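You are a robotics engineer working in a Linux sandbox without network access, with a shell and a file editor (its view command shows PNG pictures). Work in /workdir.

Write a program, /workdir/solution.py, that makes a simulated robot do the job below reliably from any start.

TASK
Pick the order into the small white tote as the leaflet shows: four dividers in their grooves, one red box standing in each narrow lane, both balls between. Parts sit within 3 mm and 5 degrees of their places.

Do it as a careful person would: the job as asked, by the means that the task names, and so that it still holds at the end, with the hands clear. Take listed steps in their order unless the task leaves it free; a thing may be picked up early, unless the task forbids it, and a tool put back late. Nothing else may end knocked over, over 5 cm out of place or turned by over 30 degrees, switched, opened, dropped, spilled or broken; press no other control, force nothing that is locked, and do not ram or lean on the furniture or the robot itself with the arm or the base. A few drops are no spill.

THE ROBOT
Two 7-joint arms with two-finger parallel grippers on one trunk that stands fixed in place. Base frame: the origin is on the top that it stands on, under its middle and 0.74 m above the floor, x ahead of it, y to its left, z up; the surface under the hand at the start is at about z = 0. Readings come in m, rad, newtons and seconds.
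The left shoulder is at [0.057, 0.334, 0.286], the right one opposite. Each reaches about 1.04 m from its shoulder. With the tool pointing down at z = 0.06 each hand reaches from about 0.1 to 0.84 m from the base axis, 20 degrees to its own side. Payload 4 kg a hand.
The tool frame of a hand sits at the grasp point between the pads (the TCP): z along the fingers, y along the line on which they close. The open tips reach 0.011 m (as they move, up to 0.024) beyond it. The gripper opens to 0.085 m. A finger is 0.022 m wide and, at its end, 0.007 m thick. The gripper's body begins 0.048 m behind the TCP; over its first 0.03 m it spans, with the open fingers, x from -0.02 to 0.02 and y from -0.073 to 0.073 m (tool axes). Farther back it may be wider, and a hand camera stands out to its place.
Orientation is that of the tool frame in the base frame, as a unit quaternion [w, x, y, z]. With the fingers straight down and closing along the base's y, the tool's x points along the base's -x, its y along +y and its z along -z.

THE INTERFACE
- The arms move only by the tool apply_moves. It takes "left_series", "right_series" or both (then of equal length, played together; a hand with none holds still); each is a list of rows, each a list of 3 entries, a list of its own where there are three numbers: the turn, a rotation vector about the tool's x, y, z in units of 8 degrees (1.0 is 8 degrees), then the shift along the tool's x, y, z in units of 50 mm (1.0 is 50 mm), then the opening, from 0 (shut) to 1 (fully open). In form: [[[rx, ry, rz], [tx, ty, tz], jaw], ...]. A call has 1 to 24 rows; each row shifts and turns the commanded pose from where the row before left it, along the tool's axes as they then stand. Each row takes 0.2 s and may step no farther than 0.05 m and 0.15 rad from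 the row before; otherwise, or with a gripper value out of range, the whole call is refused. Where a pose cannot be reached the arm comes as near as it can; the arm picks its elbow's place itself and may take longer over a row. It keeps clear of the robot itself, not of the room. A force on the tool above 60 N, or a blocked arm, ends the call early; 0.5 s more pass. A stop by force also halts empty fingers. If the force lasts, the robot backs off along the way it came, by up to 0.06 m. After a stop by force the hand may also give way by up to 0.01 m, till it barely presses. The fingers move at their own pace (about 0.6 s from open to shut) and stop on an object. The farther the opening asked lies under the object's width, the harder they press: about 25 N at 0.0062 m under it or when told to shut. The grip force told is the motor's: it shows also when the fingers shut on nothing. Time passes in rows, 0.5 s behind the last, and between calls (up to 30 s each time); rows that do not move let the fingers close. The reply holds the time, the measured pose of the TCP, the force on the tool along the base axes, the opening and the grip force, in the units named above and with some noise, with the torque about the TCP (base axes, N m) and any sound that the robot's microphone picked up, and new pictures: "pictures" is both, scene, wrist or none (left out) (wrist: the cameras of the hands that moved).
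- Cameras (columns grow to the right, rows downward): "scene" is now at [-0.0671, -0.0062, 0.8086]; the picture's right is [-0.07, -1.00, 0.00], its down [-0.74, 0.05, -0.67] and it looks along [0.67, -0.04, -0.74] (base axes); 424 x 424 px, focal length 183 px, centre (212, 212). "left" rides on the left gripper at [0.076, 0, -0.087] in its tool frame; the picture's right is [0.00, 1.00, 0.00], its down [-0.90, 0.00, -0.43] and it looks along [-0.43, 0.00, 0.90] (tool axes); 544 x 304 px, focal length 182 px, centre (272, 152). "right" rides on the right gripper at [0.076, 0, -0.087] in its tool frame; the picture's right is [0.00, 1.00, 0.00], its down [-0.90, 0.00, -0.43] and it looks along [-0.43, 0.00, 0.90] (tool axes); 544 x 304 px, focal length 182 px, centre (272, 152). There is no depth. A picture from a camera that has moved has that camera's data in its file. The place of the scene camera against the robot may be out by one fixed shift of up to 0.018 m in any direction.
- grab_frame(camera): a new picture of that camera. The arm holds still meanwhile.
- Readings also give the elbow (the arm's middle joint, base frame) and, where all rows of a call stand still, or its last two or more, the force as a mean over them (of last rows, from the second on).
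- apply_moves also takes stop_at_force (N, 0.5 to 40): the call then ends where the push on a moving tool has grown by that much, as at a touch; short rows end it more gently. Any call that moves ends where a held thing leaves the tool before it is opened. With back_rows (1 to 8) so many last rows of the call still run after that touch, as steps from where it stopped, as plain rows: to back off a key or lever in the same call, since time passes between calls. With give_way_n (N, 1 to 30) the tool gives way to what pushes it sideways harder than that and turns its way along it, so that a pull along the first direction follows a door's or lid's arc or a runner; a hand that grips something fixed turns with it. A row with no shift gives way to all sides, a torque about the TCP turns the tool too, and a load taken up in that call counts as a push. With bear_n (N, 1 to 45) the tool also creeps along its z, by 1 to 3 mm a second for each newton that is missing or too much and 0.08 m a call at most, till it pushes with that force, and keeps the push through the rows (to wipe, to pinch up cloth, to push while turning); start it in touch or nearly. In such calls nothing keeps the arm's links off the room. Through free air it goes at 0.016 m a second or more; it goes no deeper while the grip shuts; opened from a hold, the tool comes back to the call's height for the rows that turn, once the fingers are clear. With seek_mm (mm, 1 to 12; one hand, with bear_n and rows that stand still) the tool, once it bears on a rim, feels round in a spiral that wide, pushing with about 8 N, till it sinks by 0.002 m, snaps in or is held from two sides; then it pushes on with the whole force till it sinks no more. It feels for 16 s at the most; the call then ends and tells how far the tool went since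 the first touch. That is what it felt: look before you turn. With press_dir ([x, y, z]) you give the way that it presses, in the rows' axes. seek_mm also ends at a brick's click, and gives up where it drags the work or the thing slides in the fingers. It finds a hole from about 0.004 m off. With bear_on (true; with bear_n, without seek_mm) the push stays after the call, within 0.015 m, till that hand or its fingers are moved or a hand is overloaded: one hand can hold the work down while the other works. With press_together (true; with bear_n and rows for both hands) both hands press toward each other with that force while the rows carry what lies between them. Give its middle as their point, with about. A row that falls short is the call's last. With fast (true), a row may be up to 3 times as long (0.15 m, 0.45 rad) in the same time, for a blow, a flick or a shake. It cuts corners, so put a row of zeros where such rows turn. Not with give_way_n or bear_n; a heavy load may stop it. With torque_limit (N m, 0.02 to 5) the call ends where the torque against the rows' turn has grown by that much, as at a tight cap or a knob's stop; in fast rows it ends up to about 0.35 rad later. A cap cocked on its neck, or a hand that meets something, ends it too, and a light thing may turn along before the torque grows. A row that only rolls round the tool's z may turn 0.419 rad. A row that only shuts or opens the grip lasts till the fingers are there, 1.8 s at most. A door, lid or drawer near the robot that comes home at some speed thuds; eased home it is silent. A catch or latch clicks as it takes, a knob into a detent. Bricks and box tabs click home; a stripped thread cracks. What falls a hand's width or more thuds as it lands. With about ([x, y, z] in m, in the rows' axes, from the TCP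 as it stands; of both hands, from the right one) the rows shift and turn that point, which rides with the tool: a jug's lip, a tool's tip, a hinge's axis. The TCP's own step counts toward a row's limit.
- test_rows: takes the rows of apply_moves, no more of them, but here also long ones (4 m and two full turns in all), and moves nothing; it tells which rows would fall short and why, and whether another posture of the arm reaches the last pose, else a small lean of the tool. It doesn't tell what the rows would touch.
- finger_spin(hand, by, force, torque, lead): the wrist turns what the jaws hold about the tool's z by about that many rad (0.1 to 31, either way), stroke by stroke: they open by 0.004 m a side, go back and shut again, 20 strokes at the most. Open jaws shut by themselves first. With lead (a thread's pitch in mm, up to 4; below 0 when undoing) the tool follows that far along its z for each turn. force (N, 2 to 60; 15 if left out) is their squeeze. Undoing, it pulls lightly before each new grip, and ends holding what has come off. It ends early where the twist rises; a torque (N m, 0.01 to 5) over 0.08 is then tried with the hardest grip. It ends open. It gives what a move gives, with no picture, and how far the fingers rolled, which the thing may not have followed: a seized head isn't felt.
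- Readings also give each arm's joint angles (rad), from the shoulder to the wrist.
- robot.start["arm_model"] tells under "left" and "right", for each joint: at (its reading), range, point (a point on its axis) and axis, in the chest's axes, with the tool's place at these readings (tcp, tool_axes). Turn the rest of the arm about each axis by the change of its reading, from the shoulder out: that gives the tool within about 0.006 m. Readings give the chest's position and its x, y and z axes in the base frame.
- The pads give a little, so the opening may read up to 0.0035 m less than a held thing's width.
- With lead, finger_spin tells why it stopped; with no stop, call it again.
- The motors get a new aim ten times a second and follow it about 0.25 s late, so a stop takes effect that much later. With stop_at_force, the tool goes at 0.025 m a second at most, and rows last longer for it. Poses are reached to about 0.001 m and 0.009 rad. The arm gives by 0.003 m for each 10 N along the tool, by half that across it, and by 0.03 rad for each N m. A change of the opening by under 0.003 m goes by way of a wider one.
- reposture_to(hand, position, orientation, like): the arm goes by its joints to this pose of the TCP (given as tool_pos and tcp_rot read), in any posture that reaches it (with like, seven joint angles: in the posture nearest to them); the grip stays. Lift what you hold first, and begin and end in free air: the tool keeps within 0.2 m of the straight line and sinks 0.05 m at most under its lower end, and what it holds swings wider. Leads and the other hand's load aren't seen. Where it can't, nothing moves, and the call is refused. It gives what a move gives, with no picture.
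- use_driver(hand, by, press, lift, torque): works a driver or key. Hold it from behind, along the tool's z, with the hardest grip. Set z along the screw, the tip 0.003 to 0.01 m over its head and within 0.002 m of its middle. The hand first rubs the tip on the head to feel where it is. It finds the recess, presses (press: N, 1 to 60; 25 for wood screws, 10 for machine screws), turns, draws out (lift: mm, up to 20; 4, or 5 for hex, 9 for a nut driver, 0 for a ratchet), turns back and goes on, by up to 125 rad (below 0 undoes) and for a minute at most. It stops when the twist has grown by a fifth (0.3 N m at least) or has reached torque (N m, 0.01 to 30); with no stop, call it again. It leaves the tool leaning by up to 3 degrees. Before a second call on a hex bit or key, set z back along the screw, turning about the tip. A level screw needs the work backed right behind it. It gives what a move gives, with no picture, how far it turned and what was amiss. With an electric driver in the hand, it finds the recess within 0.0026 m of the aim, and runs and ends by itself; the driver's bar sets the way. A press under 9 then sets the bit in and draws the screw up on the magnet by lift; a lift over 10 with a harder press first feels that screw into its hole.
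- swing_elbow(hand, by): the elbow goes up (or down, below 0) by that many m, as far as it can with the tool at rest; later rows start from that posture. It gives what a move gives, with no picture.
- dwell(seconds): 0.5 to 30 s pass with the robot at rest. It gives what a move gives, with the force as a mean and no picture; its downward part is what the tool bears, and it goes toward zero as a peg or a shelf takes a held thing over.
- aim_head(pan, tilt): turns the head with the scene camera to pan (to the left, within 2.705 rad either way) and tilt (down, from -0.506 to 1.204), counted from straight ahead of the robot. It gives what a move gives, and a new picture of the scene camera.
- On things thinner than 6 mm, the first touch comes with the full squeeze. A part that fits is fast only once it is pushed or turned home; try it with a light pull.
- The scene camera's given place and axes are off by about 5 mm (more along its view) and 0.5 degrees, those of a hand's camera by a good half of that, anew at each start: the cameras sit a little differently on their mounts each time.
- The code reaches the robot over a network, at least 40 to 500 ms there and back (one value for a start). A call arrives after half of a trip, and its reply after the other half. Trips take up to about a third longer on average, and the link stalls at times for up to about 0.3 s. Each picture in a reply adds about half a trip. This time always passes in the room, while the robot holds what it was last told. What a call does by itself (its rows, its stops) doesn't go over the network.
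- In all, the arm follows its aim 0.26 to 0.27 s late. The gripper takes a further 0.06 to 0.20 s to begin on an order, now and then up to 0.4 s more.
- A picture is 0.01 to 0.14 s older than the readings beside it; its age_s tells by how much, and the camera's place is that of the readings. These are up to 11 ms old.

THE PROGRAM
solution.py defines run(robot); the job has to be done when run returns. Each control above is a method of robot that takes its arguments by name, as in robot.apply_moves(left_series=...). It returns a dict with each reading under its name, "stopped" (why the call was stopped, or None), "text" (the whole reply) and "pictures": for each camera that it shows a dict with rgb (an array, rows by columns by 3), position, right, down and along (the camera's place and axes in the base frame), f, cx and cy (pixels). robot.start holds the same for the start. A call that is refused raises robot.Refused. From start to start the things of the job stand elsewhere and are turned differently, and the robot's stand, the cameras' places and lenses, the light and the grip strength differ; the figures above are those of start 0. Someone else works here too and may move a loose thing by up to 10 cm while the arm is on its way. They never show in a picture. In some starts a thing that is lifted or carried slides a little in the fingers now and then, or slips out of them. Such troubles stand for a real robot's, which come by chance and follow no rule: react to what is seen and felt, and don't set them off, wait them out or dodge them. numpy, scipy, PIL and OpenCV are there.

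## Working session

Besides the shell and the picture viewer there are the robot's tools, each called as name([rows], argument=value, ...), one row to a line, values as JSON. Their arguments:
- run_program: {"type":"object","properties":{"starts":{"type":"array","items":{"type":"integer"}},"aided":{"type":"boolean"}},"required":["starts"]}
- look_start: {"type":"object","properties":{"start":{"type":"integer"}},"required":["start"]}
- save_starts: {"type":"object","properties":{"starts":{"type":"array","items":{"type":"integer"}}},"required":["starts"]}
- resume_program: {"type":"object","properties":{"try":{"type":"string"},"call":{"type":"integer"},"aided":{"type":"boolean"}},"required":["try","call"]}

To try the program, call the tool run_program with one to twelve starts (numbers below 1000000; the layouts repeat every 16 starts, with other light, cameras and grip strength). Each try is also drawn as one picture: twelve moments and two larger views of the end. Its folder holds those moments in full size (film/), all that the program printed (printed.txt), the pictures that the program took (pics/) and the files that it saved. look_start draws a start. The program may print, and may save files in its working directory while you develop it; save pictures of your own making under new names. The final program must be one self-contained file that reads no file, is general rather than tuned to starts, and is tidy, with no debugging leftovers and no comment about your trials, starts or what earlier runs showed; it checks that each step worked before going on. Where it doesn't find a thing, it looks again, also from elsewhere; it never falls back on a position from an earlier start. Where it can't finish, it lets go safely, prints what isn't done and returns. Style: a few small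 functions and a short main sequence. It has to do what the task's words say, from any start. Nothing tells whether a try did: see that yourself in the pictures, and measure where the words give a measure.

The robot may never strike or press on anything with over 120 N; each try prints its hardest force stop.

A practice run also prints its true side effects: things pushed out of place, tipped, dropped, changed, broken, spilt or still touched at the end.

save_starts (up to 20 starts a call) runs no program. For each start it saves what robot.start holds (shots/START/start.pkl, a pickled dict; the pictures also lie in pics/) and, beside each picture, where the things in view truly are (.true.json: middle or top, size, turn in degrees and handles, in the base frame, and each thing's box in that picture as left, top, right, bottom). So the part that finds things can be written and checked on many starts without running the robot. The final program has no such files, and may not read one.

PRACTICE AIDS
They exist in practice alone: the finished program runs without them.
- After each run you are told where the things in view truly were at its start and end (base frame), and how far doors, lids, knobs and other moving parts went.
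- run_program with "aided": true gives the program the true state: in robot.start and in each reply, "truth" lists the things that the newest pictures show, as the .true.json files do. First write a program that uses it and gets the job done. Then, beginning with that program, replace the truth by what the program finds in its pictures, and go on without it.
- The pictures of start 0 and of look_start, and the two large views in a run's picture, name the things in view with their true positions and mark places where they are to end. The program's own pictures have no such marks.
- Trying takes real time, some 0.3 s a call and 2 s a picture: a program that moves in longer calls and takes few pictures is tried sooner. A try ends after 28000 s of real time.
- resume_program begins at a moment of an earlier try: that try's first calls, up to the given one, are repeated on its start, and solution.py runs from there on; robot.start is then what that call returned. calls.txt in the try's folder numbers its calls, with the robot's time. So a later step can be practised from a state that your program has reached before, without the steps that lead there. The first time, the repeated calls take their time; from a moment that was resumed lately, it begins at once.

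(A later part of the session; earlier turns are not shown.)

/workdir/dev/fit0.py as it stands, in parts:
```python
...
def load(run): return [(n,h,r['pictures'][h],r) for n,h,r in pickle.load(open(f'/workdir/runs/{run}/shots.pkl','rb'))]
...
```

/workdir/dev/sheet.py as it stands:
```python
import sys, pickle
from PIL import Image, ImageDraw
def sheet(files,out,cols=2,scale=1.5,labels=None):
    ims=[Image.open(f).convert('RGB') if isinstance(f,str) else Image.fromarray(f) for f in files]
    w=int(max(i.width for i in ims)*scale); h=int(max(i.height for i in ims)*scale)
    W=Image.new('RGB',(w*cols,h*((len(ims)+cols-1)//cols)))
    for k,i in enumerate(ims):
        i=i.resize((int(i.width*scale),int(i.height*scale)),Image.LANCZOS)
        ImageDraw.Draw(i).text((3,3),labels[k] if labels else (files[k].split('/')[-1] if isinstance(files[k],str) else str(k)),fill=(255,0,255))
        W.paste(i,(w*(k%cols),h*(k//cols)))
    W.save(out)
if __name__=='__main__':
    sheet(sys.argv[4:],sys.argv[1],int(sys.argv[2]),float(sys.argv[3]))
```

View /tmp/b.png

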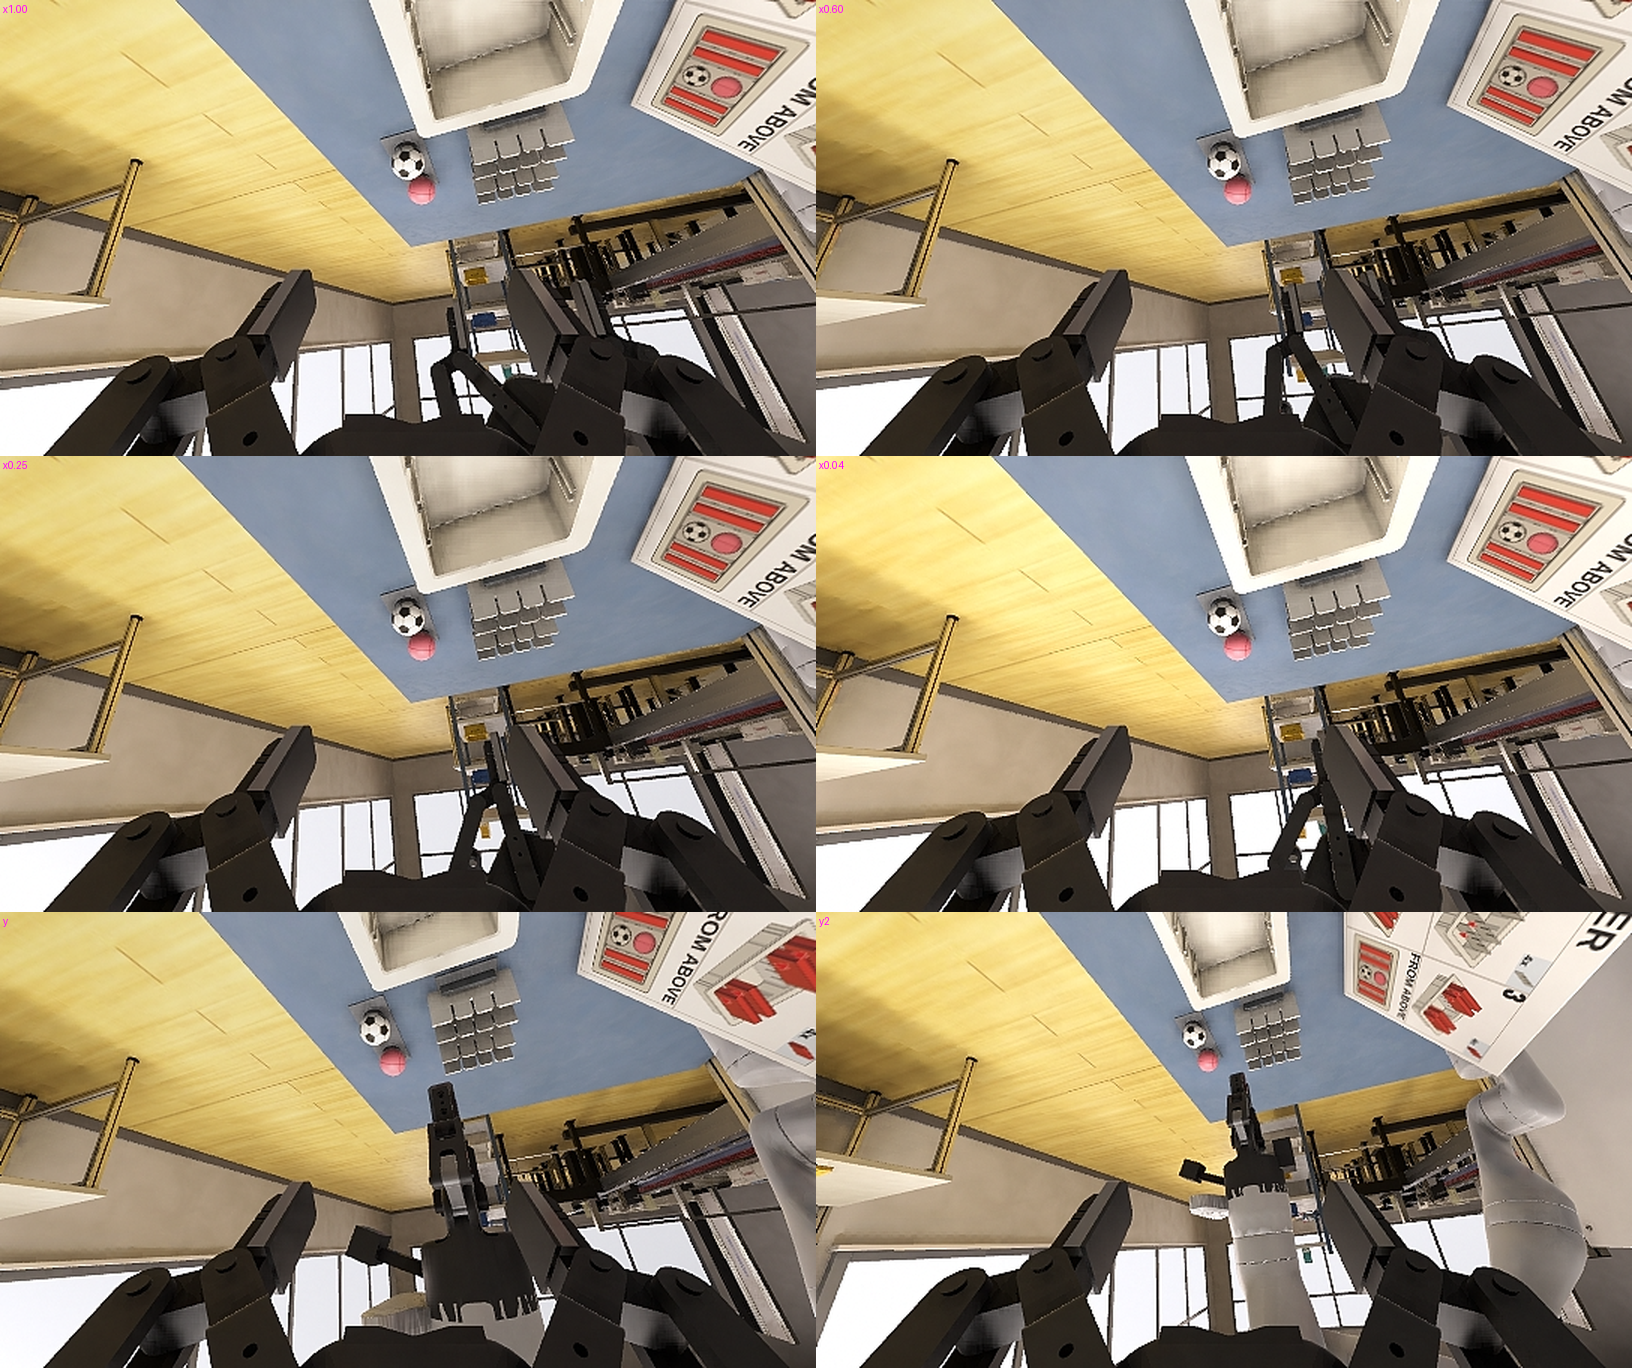

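View /tmp/a.png

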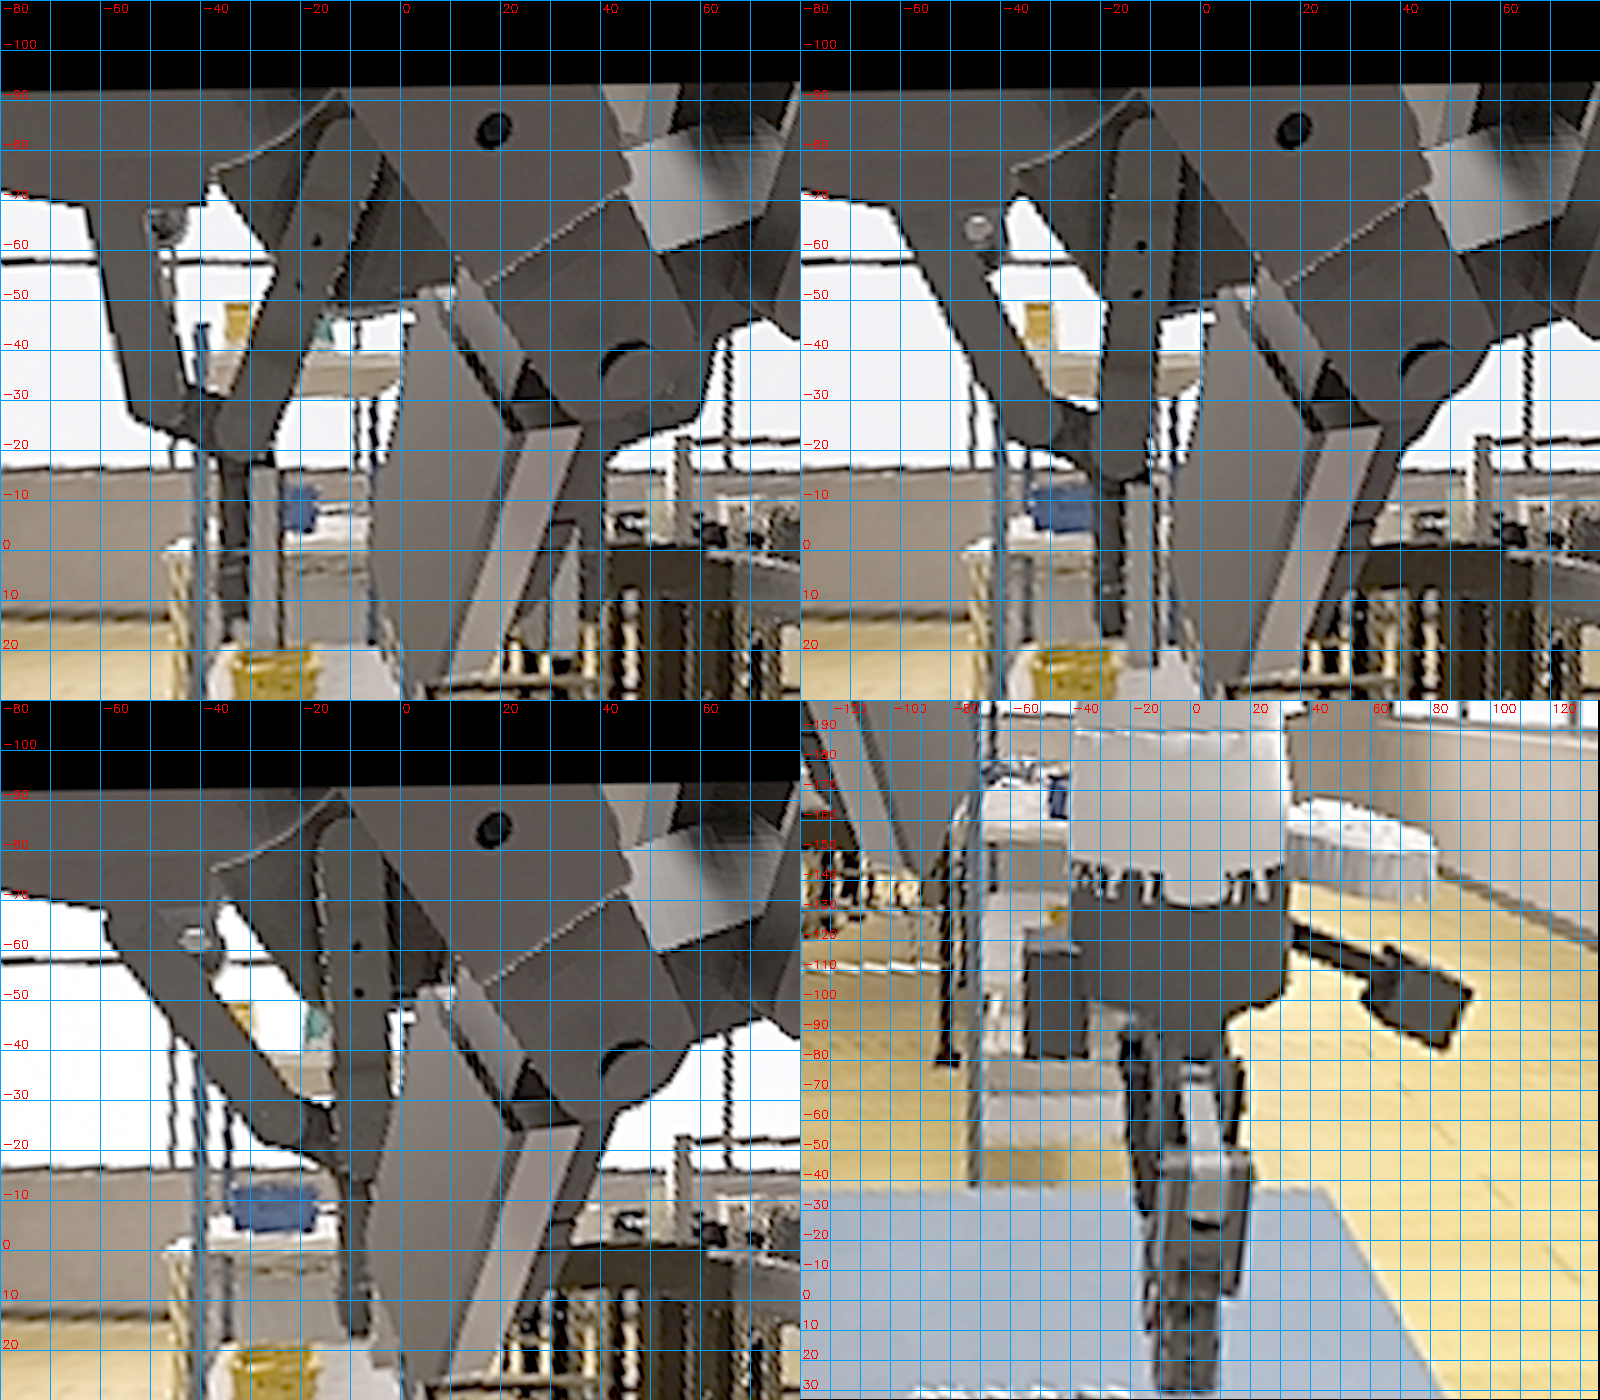

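```bash
cd /workdir
python - <<'E'
import sys; sys.path.insert(0,'dev')
from fit0 import *
from sheet import sheet
S=load('008_start0'); print([s[0] for s in S])
sheet([f'shots/{n}/pics/000_scene.png' for n in (0,1,2,3,6,7,9,12)],'/tmp/a.png',4,1)
ims=[];lab=[]
for run in ('008_start0','008_start2','008_start5'):
    S=load(run)
    for k in (0,1,13,14):
        ims.append(S[k][2]['rgb']); lab.append(run+S[k][0])
sheet(ims,'/tmp/b.png',3,1,lab)
E
tail -60 runs/008_start0/solution.py
```

```text
['pre divider', 'over divider', 'side divider', 'pre divider', 'over divider', 'side divider', 'pre divider', 'over divider', 'side divider', 'pre divider', 'over divider', 'side divider', 'pre box', 'over box', 'side box', 'pre box', 'over box', 'side box', 'pre box', 'over box', 'side box', 'pre box', 'over box', 'side box', 'pre ball', 'over ball', 'side ball', 'pre ball', 'over ball', 'side ball', 'end']
                s.r=s.robot.apply_moves(**k)
                if s.r['stopped']:
                    if 'as much as was asked' not in s.r['stopped']:
                        print('STOPPED',s.r['stopped'],s.r['time_s'],s.pose(h)[0]); s.R[h]=s.pose(h)[1]
                    break
            p1,R1=s.pose(h)
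            extra=[l for l in s.r['text'].split('\n') if not l.startswith(('left_','right_','time_s','chest','head','left joints','right joints','stopped'))]
            if s.verbose or extra: print(h[0],np.round(p*1000,1),'d%.0f n%d'%(1000*np.linalg.norm(p-p0),n),'err',np.round((p1-p)*1000,1),np.round(np.degrees(Rot.from_matrix(R1@R.T).as_rotvec()),2),'F',s.r[h+'_force'],'w',s.r[h+'_grip_width'],'j7',s.r[h+'_joint angles'][6],'t',s.r['time_s'],*extra)
            if s.hook: s.hook(h)
            if s.r['stopped'] or tol is None or np.linalg.norm(p1-p)<tol: break
        if pic: s.snap(h,pic)
        return not s.r['stopped']
    def snap(s,h,name):
        r=s.robot.grab_frame(camera=h); r['state']={k:v for k,v in s.r.items() if k not in('pictures','truth')}
        s.shots.append((name,h,r))
        pickle.dump(s.shots,open('shots.pkl','wb'))
        return r

def run(robot):
    b=Bot(robot)
    truth=robot.start['truth']
    tote=[x for x in truth if 'tote' in x['name']][0]; yaw=tote['yaw']-90; A=Rz(yaw); T=np.array(tote['centre'])*[1,1,0]; R=A@DOWN
    W=lambda x,y,z: T+A@np.array([x,y,z])
    L=lambda t: A.T@(np.array(t['centre'])-T)
    fmt=lambda t:(t['name'][-7:],np.round(1000*L(t)).astype(int).tolist(),round(t['yaw']-yaw),t['tilt'])
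    seen=list(truth); held=[None]; last=[None]
    def hook(h):
        tr=b.r.get('truth',[]); p=b.pose(h)[0]
        for t in tr:
            if held[0] and held[0] in t['name'] and np.linalg.norm(t['centre']-p)<.06 and abs((A.T@(t['centre']-p))[1])<.012:
                v=np.r_[np.round(1000*A.T@(t['centre']-p)),t['tilt'],(t['yaw']-yaw+45)%90-45]
                if last[0] is None or abs(v-last[0]).max()>1.5: print('   in hand',v,'z',round(p[2],3),'t',b.r['time_s'],'w',b.r[h+'_grip_width'],b.r[h+'_grasp_force']); last[0]=v
        if not held[0]:
            for t in tr:
                if not any(t['name']==u['name'] and np.linalg.norm(np.subtract(t['centre'],u['centre']))<.005 for u in seen): print('   NEW PLACE',fmt(t),'t',b.r['time_s']); seen.append(t)
    b.hook=hook
    def job(h,name,x,y,zg,jaw,shut,zc,tx,ty,zo,zend,rel,R):
        for attempt in range(2):
            b.go(h,W(x,y,zc),R,jaw)
            tr=b.snap(h,'pre '+name)['truth']
            c=[t for t in tr if name in t['name'] and np.linalg.norm(L(t)[:2]-[x,y])<.008]
            if not c: print('NOT THERE',name,x,y,[fmt(t) for t in tr if name in t['name']]); return
            q=L(c[0]); print('pick',fmt(c[0]))
            b.go(h,W(q[0],q[1],zg+.04),R,tol=.001)
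            b.go(h,W(q[0],q[1],zg),R,step=.02,stop_at_force=6)
            b.grip(h,shut); held[0]=name; last[0]=None; hook(h)
            ok=b.go(h,W(q[0],q[1],zc),R,step=.02) and b.go(h,W(tx,ty,zc),R) and b.go(h,W(tx,ty,zo),R,tol=.0007)
            if ok:
                b.snap(h,'over '+name); b.snap('right' if h=='left' else 'left','side '+name)
                b.go(h,W(tx,ty,zend),R,step=.005,stop_at_force=4); print('   seated at',b.pose(h)[0][2])
                held[0]=None; b.grip(h,rel); p=b.pose(h)[0]; b.go(h,[p[0],p[1],zc],R); return
            held[0]=None; b.robot.dwell(seconds=2); b.grip(h,1); b.go(h,b.pose(h)[0]*[1,1,0]+[0,0,.25],R)
            print('LOST',[fmt(t) for t in b.snap(h,'lost')['truth'] if name in t['name']])
    b.go('right',W(0,-.25,.22),R)
    for y,g in [(.209,-.07),(.251,-.035),(.299,.035),(.341,.07)]: job('left','divider',-.035,y,.067,.3,0,.155,0,g,.142,.06,.15,R)
    b.go('left',W(0,.28,.22),R)
    for y,g in [(-.207,.0875),(-.262,.0525),(-.317,-.0525),(-.372,-.0875)]: job('right','box',0,y,.097,.45,0,.205,0,g,.19,.09,.3,R)
    b.go('right',W(0,-.28,.25),R)
    for y,g in [(.22,.029),(.31,-.029)]: job('left','ball',.12,y,.041,.85,.45,.15,g,0,.13,.07,.64,Rz(90)@R)
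    b.go('left',W(0,0,.2),R,pic='end')
```

View /tmp/a.png

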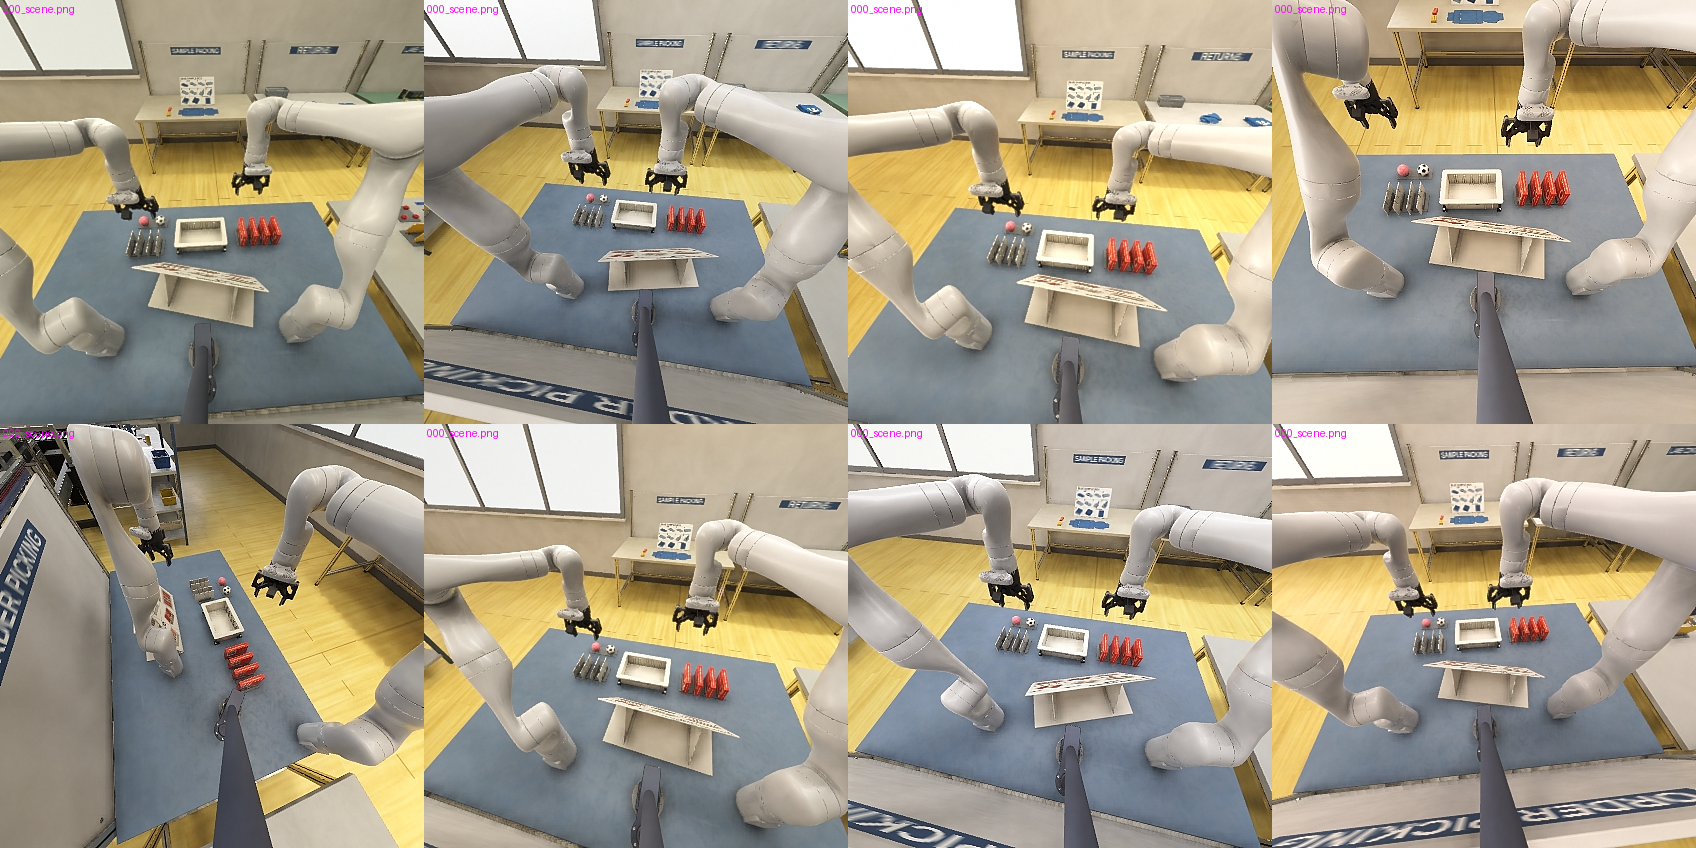

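View /tmp/b.png

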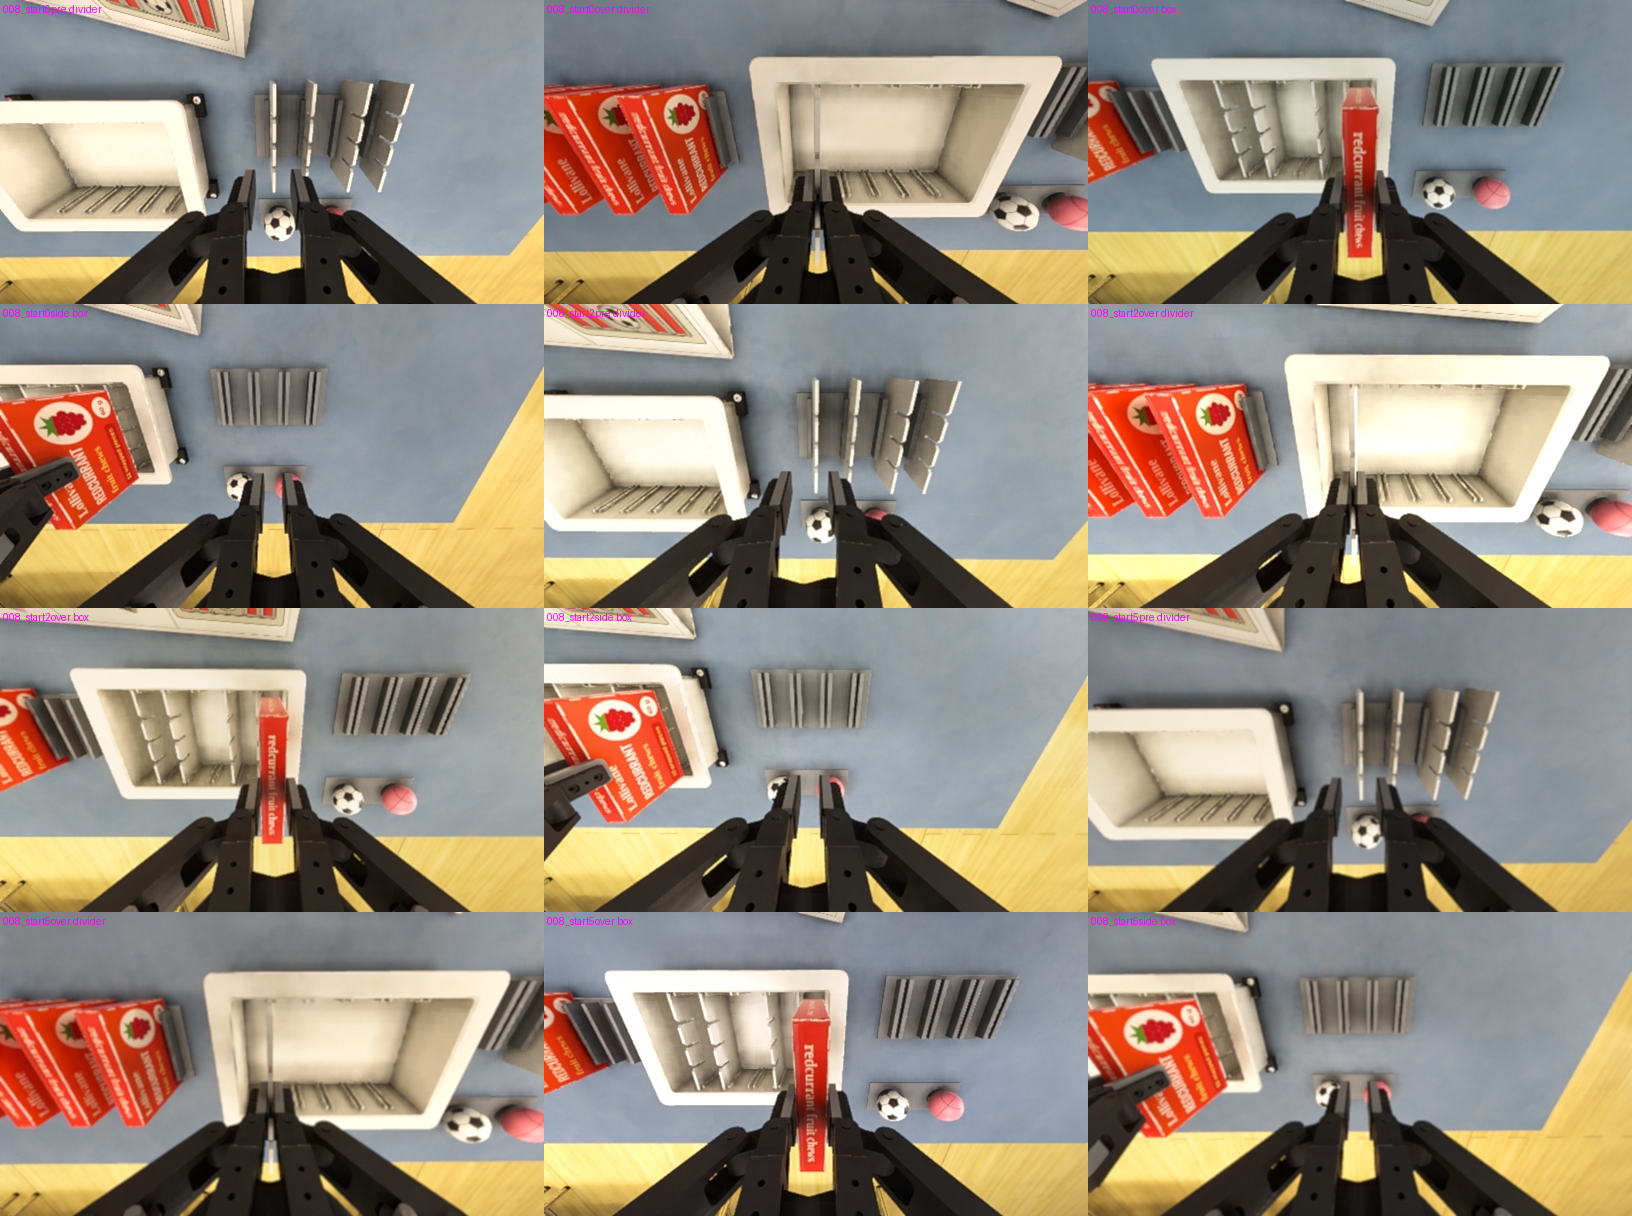

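```bash
cd /workdir; for s in 0 1 2 3 5 6 7 9; do echo "== $s"; grep -E "in hand|pick|LOST|STOPPED|seated" runs/008_start$s/printed.txt | awk '/pick/{n=0; p=$0; next} /in hand/{n++; if(n==1){f=$0} else {if(n==2){print p; print f}; print $0}; next} /LOST|STOPPED/{print substr($0,1,200)}' | cut -c1-170; done | head -120; cat shots/0/pics/000_scene.true.json | head -c 1500
```

```text
== 0
== 1
pick ('divider', [-35, 209, 36], 90, 3)
   in hand [  0.  -1. -31.   1.   0.] z 0.067 t 14.5 w 0.0034 23.9
   in hand [  0.   1. -34.   0.   0.] z 0.156 t 16.5 w 0.0034 23.8
   in hand [  0.  -1. -34.   0.   0.] z 0.142 t 20.4 w 0.0034 23.3
STOPPED stopped in row 8 (right hand): the held thing left the tool; the commanded pose is now the measured one 231.4 [0.4724 0.0149 0.2039]
LOST [('red box', [-3, -168, 26], -179, 159), ('red box', [-1, -51, 50], 180, 90), ('red box', [0, 51, 50], 180, 90), ('red box', [0, 91, 50], 180, 90)]
== 2
pick ('divider', [-35, 209, 36], 90, 3)
   in hand [  0.  -1. -31.   0.   0.] z 0.067 t 12.0 w 0.0029 22.8
   in hand [ -1.  -0. -34.   0.   0.] z 0.156 t 13.9 w 0.0029 22.4
   in hand [  1.   0. -34.   0.   0.] z 0.142 t 19.1 w 0.0029 22.6
pick ('divider', [-35, 341, 36], 90, 3)
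   in hand [  1.   1. -33.   1.   0.] z 0.069 t 95.7 w 0.003 22.6
   in hand [  1.  -1. -33.   0.   0.] z 0.142 t 104.0 w 0.003 22.4
== 3
pick ('divider', [-35, 209, 36], 90, 3)
   in hand [ -1.  -1. -30.   0.   0.] z 0.066 t 8.3 w 0.0031 36.2
   in hand [ -1.   1. -30.   0.   0.] z 0.156 t 9.9 w 0.0031 36.4
   in hand [ -1.  -0. -35.   0.   0.] z 0.154 t 12.3 w 0.0031 36.5
STOPPED stopped in row 4 (left hand): the arm was blocked (upper arm on something outside); the commanded pose is now the measured one 175.8 [0.4413 0.2151 0.1631]
LOST [('ootball', [120, 220, 29], 100, 46), ('oy ball', [120, 310, 29], 100, 46)]
STOPPED stopped in row 2 (left hand): the arm was blocked (upper arm on something outside); the commanded pose is now the measured one 188.9 [0.461  0.2133 0.1648]
LOST [('ootball', [120, 220, 29], 100, 46), ('oy ball', [120, 310, 29], 100, 46)]
STOPPED stopped in row 2 (left hand): the arm was blocked (upper arm on something outside); the commanded pose is now the measured one 197.5 [0.5026 0.2369 0.1667]
== 5
== 6
STOPPED stopped in row 5 (left hand): the held thing left the tool; the commanded pose is now the measured one 42.5 [0.5612 0.4309 0.1564]
LOST [('divider', [2, -69, 36], 90, 0), ('divider', [-34, 249, 36], 90, 8), ('divider', [-35, 299, 36], 90, 3), ('divider', [-35, 340, 36], 90, 3)]
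pick ('divider', [-35, 299, 36], 90, 3)
   in hand [  0.  -1. -30.   1.   0.] z 0.066 t 85.2 w 0.0033 16.4
   in hand [  0.   0. -35.   0.   0.] z 0.154 t 87.1 w 0.0033 16.9
pick ('red box', [0, -208, 50], 180, 90)
   in hand [  2.  -1. -45.  91.   0.] z 0.095 t 141.3 w 0.0197 20.2
   in hand [  2.   0. -45.  89.   0.] z 0.2 t 151.4 w 0.0197 20.6
pick ('red box', [0, -263, 50], 180, 90)
   in hand [ -0.   0. -46.  90.   0.] z 0.096 t 170.0 w 0.0199 20.8
   in hand [  0.   2. -46.  88.   0.] z 0.218 t 178.1 w 0.0196 21.3
pick ('red box', [0, -318, 50], 180, 90)
   in hand [ -2.   1. -46.  89.   0.] z 0.096 t 207.0 w 0.0195 20.9
   in hand [ -2.   2. -53.  88.   0.] z 0.215 t 211.5 w 0.0195 20.9
pick ('red box', [0, -373, 50], 180, 90)
   in hand [  1.   2. -46.  90.   0.] z 0.096 t 234.3 w 0.0201 20.4
   in hand [  0.   2. -51.  88.   0.] z 0.216 t 238.9 w 0.0194 21.1
== 7
pick ('divider', [-35, 341, 36], 90, 3)
   in hand [ -0.   1. -30.   0.   0.] z 0.066 t 75.5 w 0.0033 28.4
   in hand [ -0.  -1. -30.   0.   0.] z 0.142 t 80.8 w 0.0033 28.1
== 9
pick ('red box', [0, -318, 50], 180, 90)
   in hand [ -0.  -1. -47.  90.   0.] z 0.097 t 134.3 w 0.0195 32.5
   in hand [  1.   1. -47.  90.   0.] z 0.195 t 140.0 w 0.0195 32.7
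   in hand [  6.   1. -45.  89.   0.] z 0.186 t 144.4 w 0.0195 33.1
pick ('ootball', [120, 220, 29], 100, 46)
   in hand [ -0.  -0. -13.  45.   9.] z 0.042 t 178.1 w 0.0495 32.7
   in hand [  0.   0. -10.  73.  23.] z 0.116 t 184.6 w 0.0495 32.4
pick ('oy ball', [120, 311, 29], 102, 48)
   in hand [ -0.   1. -12.  48.  11.] z 0.041 t 200.7 w 0.0497 29.9
   in hand [-0.  1. -7. 47. 10.] z 0.131 t 207.6 w 0.0497 30.9
   in hand [ 0.  1.  3. 47.  7.] z 0.123 t 210.3 w 0.0497 29.7
{"time_s": 0.0, "things": [{"name": "short divider", "centre": [0.44, 0.209, 0.036], "size": [0.003, 0.124, 0.062], "yaw": 90.0, "tilt": 3, "foot_top_z": [0.005, 0.067], "box": [154, 230, 162, 258]}, {"name": "short divider", "centre": [0.44, 0.251, 0.036], "size": [0.003, 0.124, 0.062], "yaw": 90.0, "tilt": 3, "foot_top_z": [0.005, 0.067], "box": [146, 230, 153, 258]}, {"name": "short divider", "centre": [0.44, 0.299, 0.036], "size": [0.003, 0.124, 0.062], "yaw": 90.0, "tilt": 3, "foot_top_z": [0.005, 0.067], "box": [134, 230, 144, 259]}, {"name": "short divider", "centre": [0.44, 0.341, 0.036], "size": [0.003, 0.124, 0.062], "yaw": 90.0, "tilt": 3, "foot_top_z": [0.005, 0.067], "box": [126, 231, 136, 259]}, {"name": "small red box", "centre": [0.475, -0.372, 0.05], "size": [0.115, 0.09, 0.02], "yaw": -180.0, "tilt": 90, "foot_top_z": [0.005, 0.095], "box": [268, 216, 282, 245]}, {"name": "small red box", "centre": [0.475, -0.317, 0.05], "size": [0.115, 0.09, 0.02], "yaw": -180.0, "tilt": 90, "foot_top_z": [0.005, 0.095], "box": [258, 217, 270, 246]}, {"name": "small red box", "centre": [0.475, -0.262, 0.05], "size": [0.115, 0.09, 0.02], "yaw": -180.0, "tilt": 90, "foot_top_z": [0.005, 0.095], "box": [248, 217, 259, 246]}, {"name": "small red box", "centre": [0.475, -0.207, 0.05], "size": [0.115,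 0.09, 0.02], "yaw": -180.0, "tilt": 90, "foot_top_z": [0.005, 0.095], "box": [238, 218, 247, 247]}, {"name": "toy football", "centre": [0.595, 0.22, 0.029], "size": [0.05, 0.05, 0.0
```

```bash
cd /workdir; python - <<'E'
import sys; sys.path.insert(0,'dev')
from fit0 import *
from sheet import sheet
import json
for n in (0,1,2,3,5,6,9,11):
    t=json.load(open(f'shots/{n}/pics/000_scene.true.json'))['things']
    print(n,[(x['name'],x['centre'],x['size'],x['yaw']) for x in t if not any(k in x['name'] for k in('divider','box','ball'))])
ims=[];lab=[]
for run in ('008_start0','008_start2','008_start5','008_start7'):
    S=load(run)
    ims.append(S[-1][2]['rgb'][0:220,130:430]); lab.append(run)
    ims.append(S[0][2]['rgb'][40:260,180:480]); lab.append(run)
sheet(ims,'/tmp/b.png',4,1.6,lab)
S=load('008_start2'); im=S[0][2]['rgb'][60:200,240:330]
S=load('008_start7'); im2=S[0][2]['rgb'][60:200,240:330]
S=load('004_start8'); print([s[0] for s in S])
sheet([im,im2],'/tmp/a.png',2,6)
E
```

```text
0 [('small order tote', [0.475, 0.0, 0.038], [0.247, 0.166, 0.075], 90.0), ('leaflet', [0.212, -0.005, 0.133], [0.42, 0.193, 0.265], 77.0)]
1 [('leaflet', [0.197, -0.021, 0.133], [0.42, 0.193, 0.265], 100.0), ('small order tote', [0.475, 0.1, 0.038], [0.247, 0.166, 0.075], 90.0)]
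2 [('small order tote', [0.425, 0.05, 0.038], [0.247, 0.166, 0.075], 90.0), ('leaflet', [0.2, -0.04, 0.133], [0.42, 0.193, 0.265], 86.0)]
3 [('small order tote', [0.425, 0.05, 0.038], [0.247, 0.166, 0.075], 90.0), ('leaflet', [0.195, -0.017, 0.133], [0.42, 0.193, 0.265], 81.0)]
5 [('small order tote', [0.475, 0.05, 0.038], [0.247, 0.166, 0.075], 90.0), ('leaflet', [0.204, -0.017, 0.133], [0.42, 0.193, 0.265], 79.0)]
6 [('leaflet', [0.246, 0.54, 0.133], [0.42, 0.193, 0.265], 42.0), ('small order tote', [0.407, 0.23, 0.038], [0.247, 0.166, 0.075], 45.0)]
9 [('leaflet', [0.215, -0.021, 0.133], [0.42, 0.193, 0.265], 108.0), ('small order tote', [0.475, 0.1, 0.038], [0.247, 0.166, 0.075], 90.0)]
11 [('small order tote', [0.475, 0.0, 0.038], [0.247, 0.166, 0.075], 90.0), ('leaflet', [0.212, 0.048, 0.133], [0.42, 0.193, 0.265], 85.0)]
['leaf', 'leaf2', 'leaf3', 'leaf4', 'leaf5', 'leaf6', 'leaf7', 'tote180', 'tote90', 'rack90']
```

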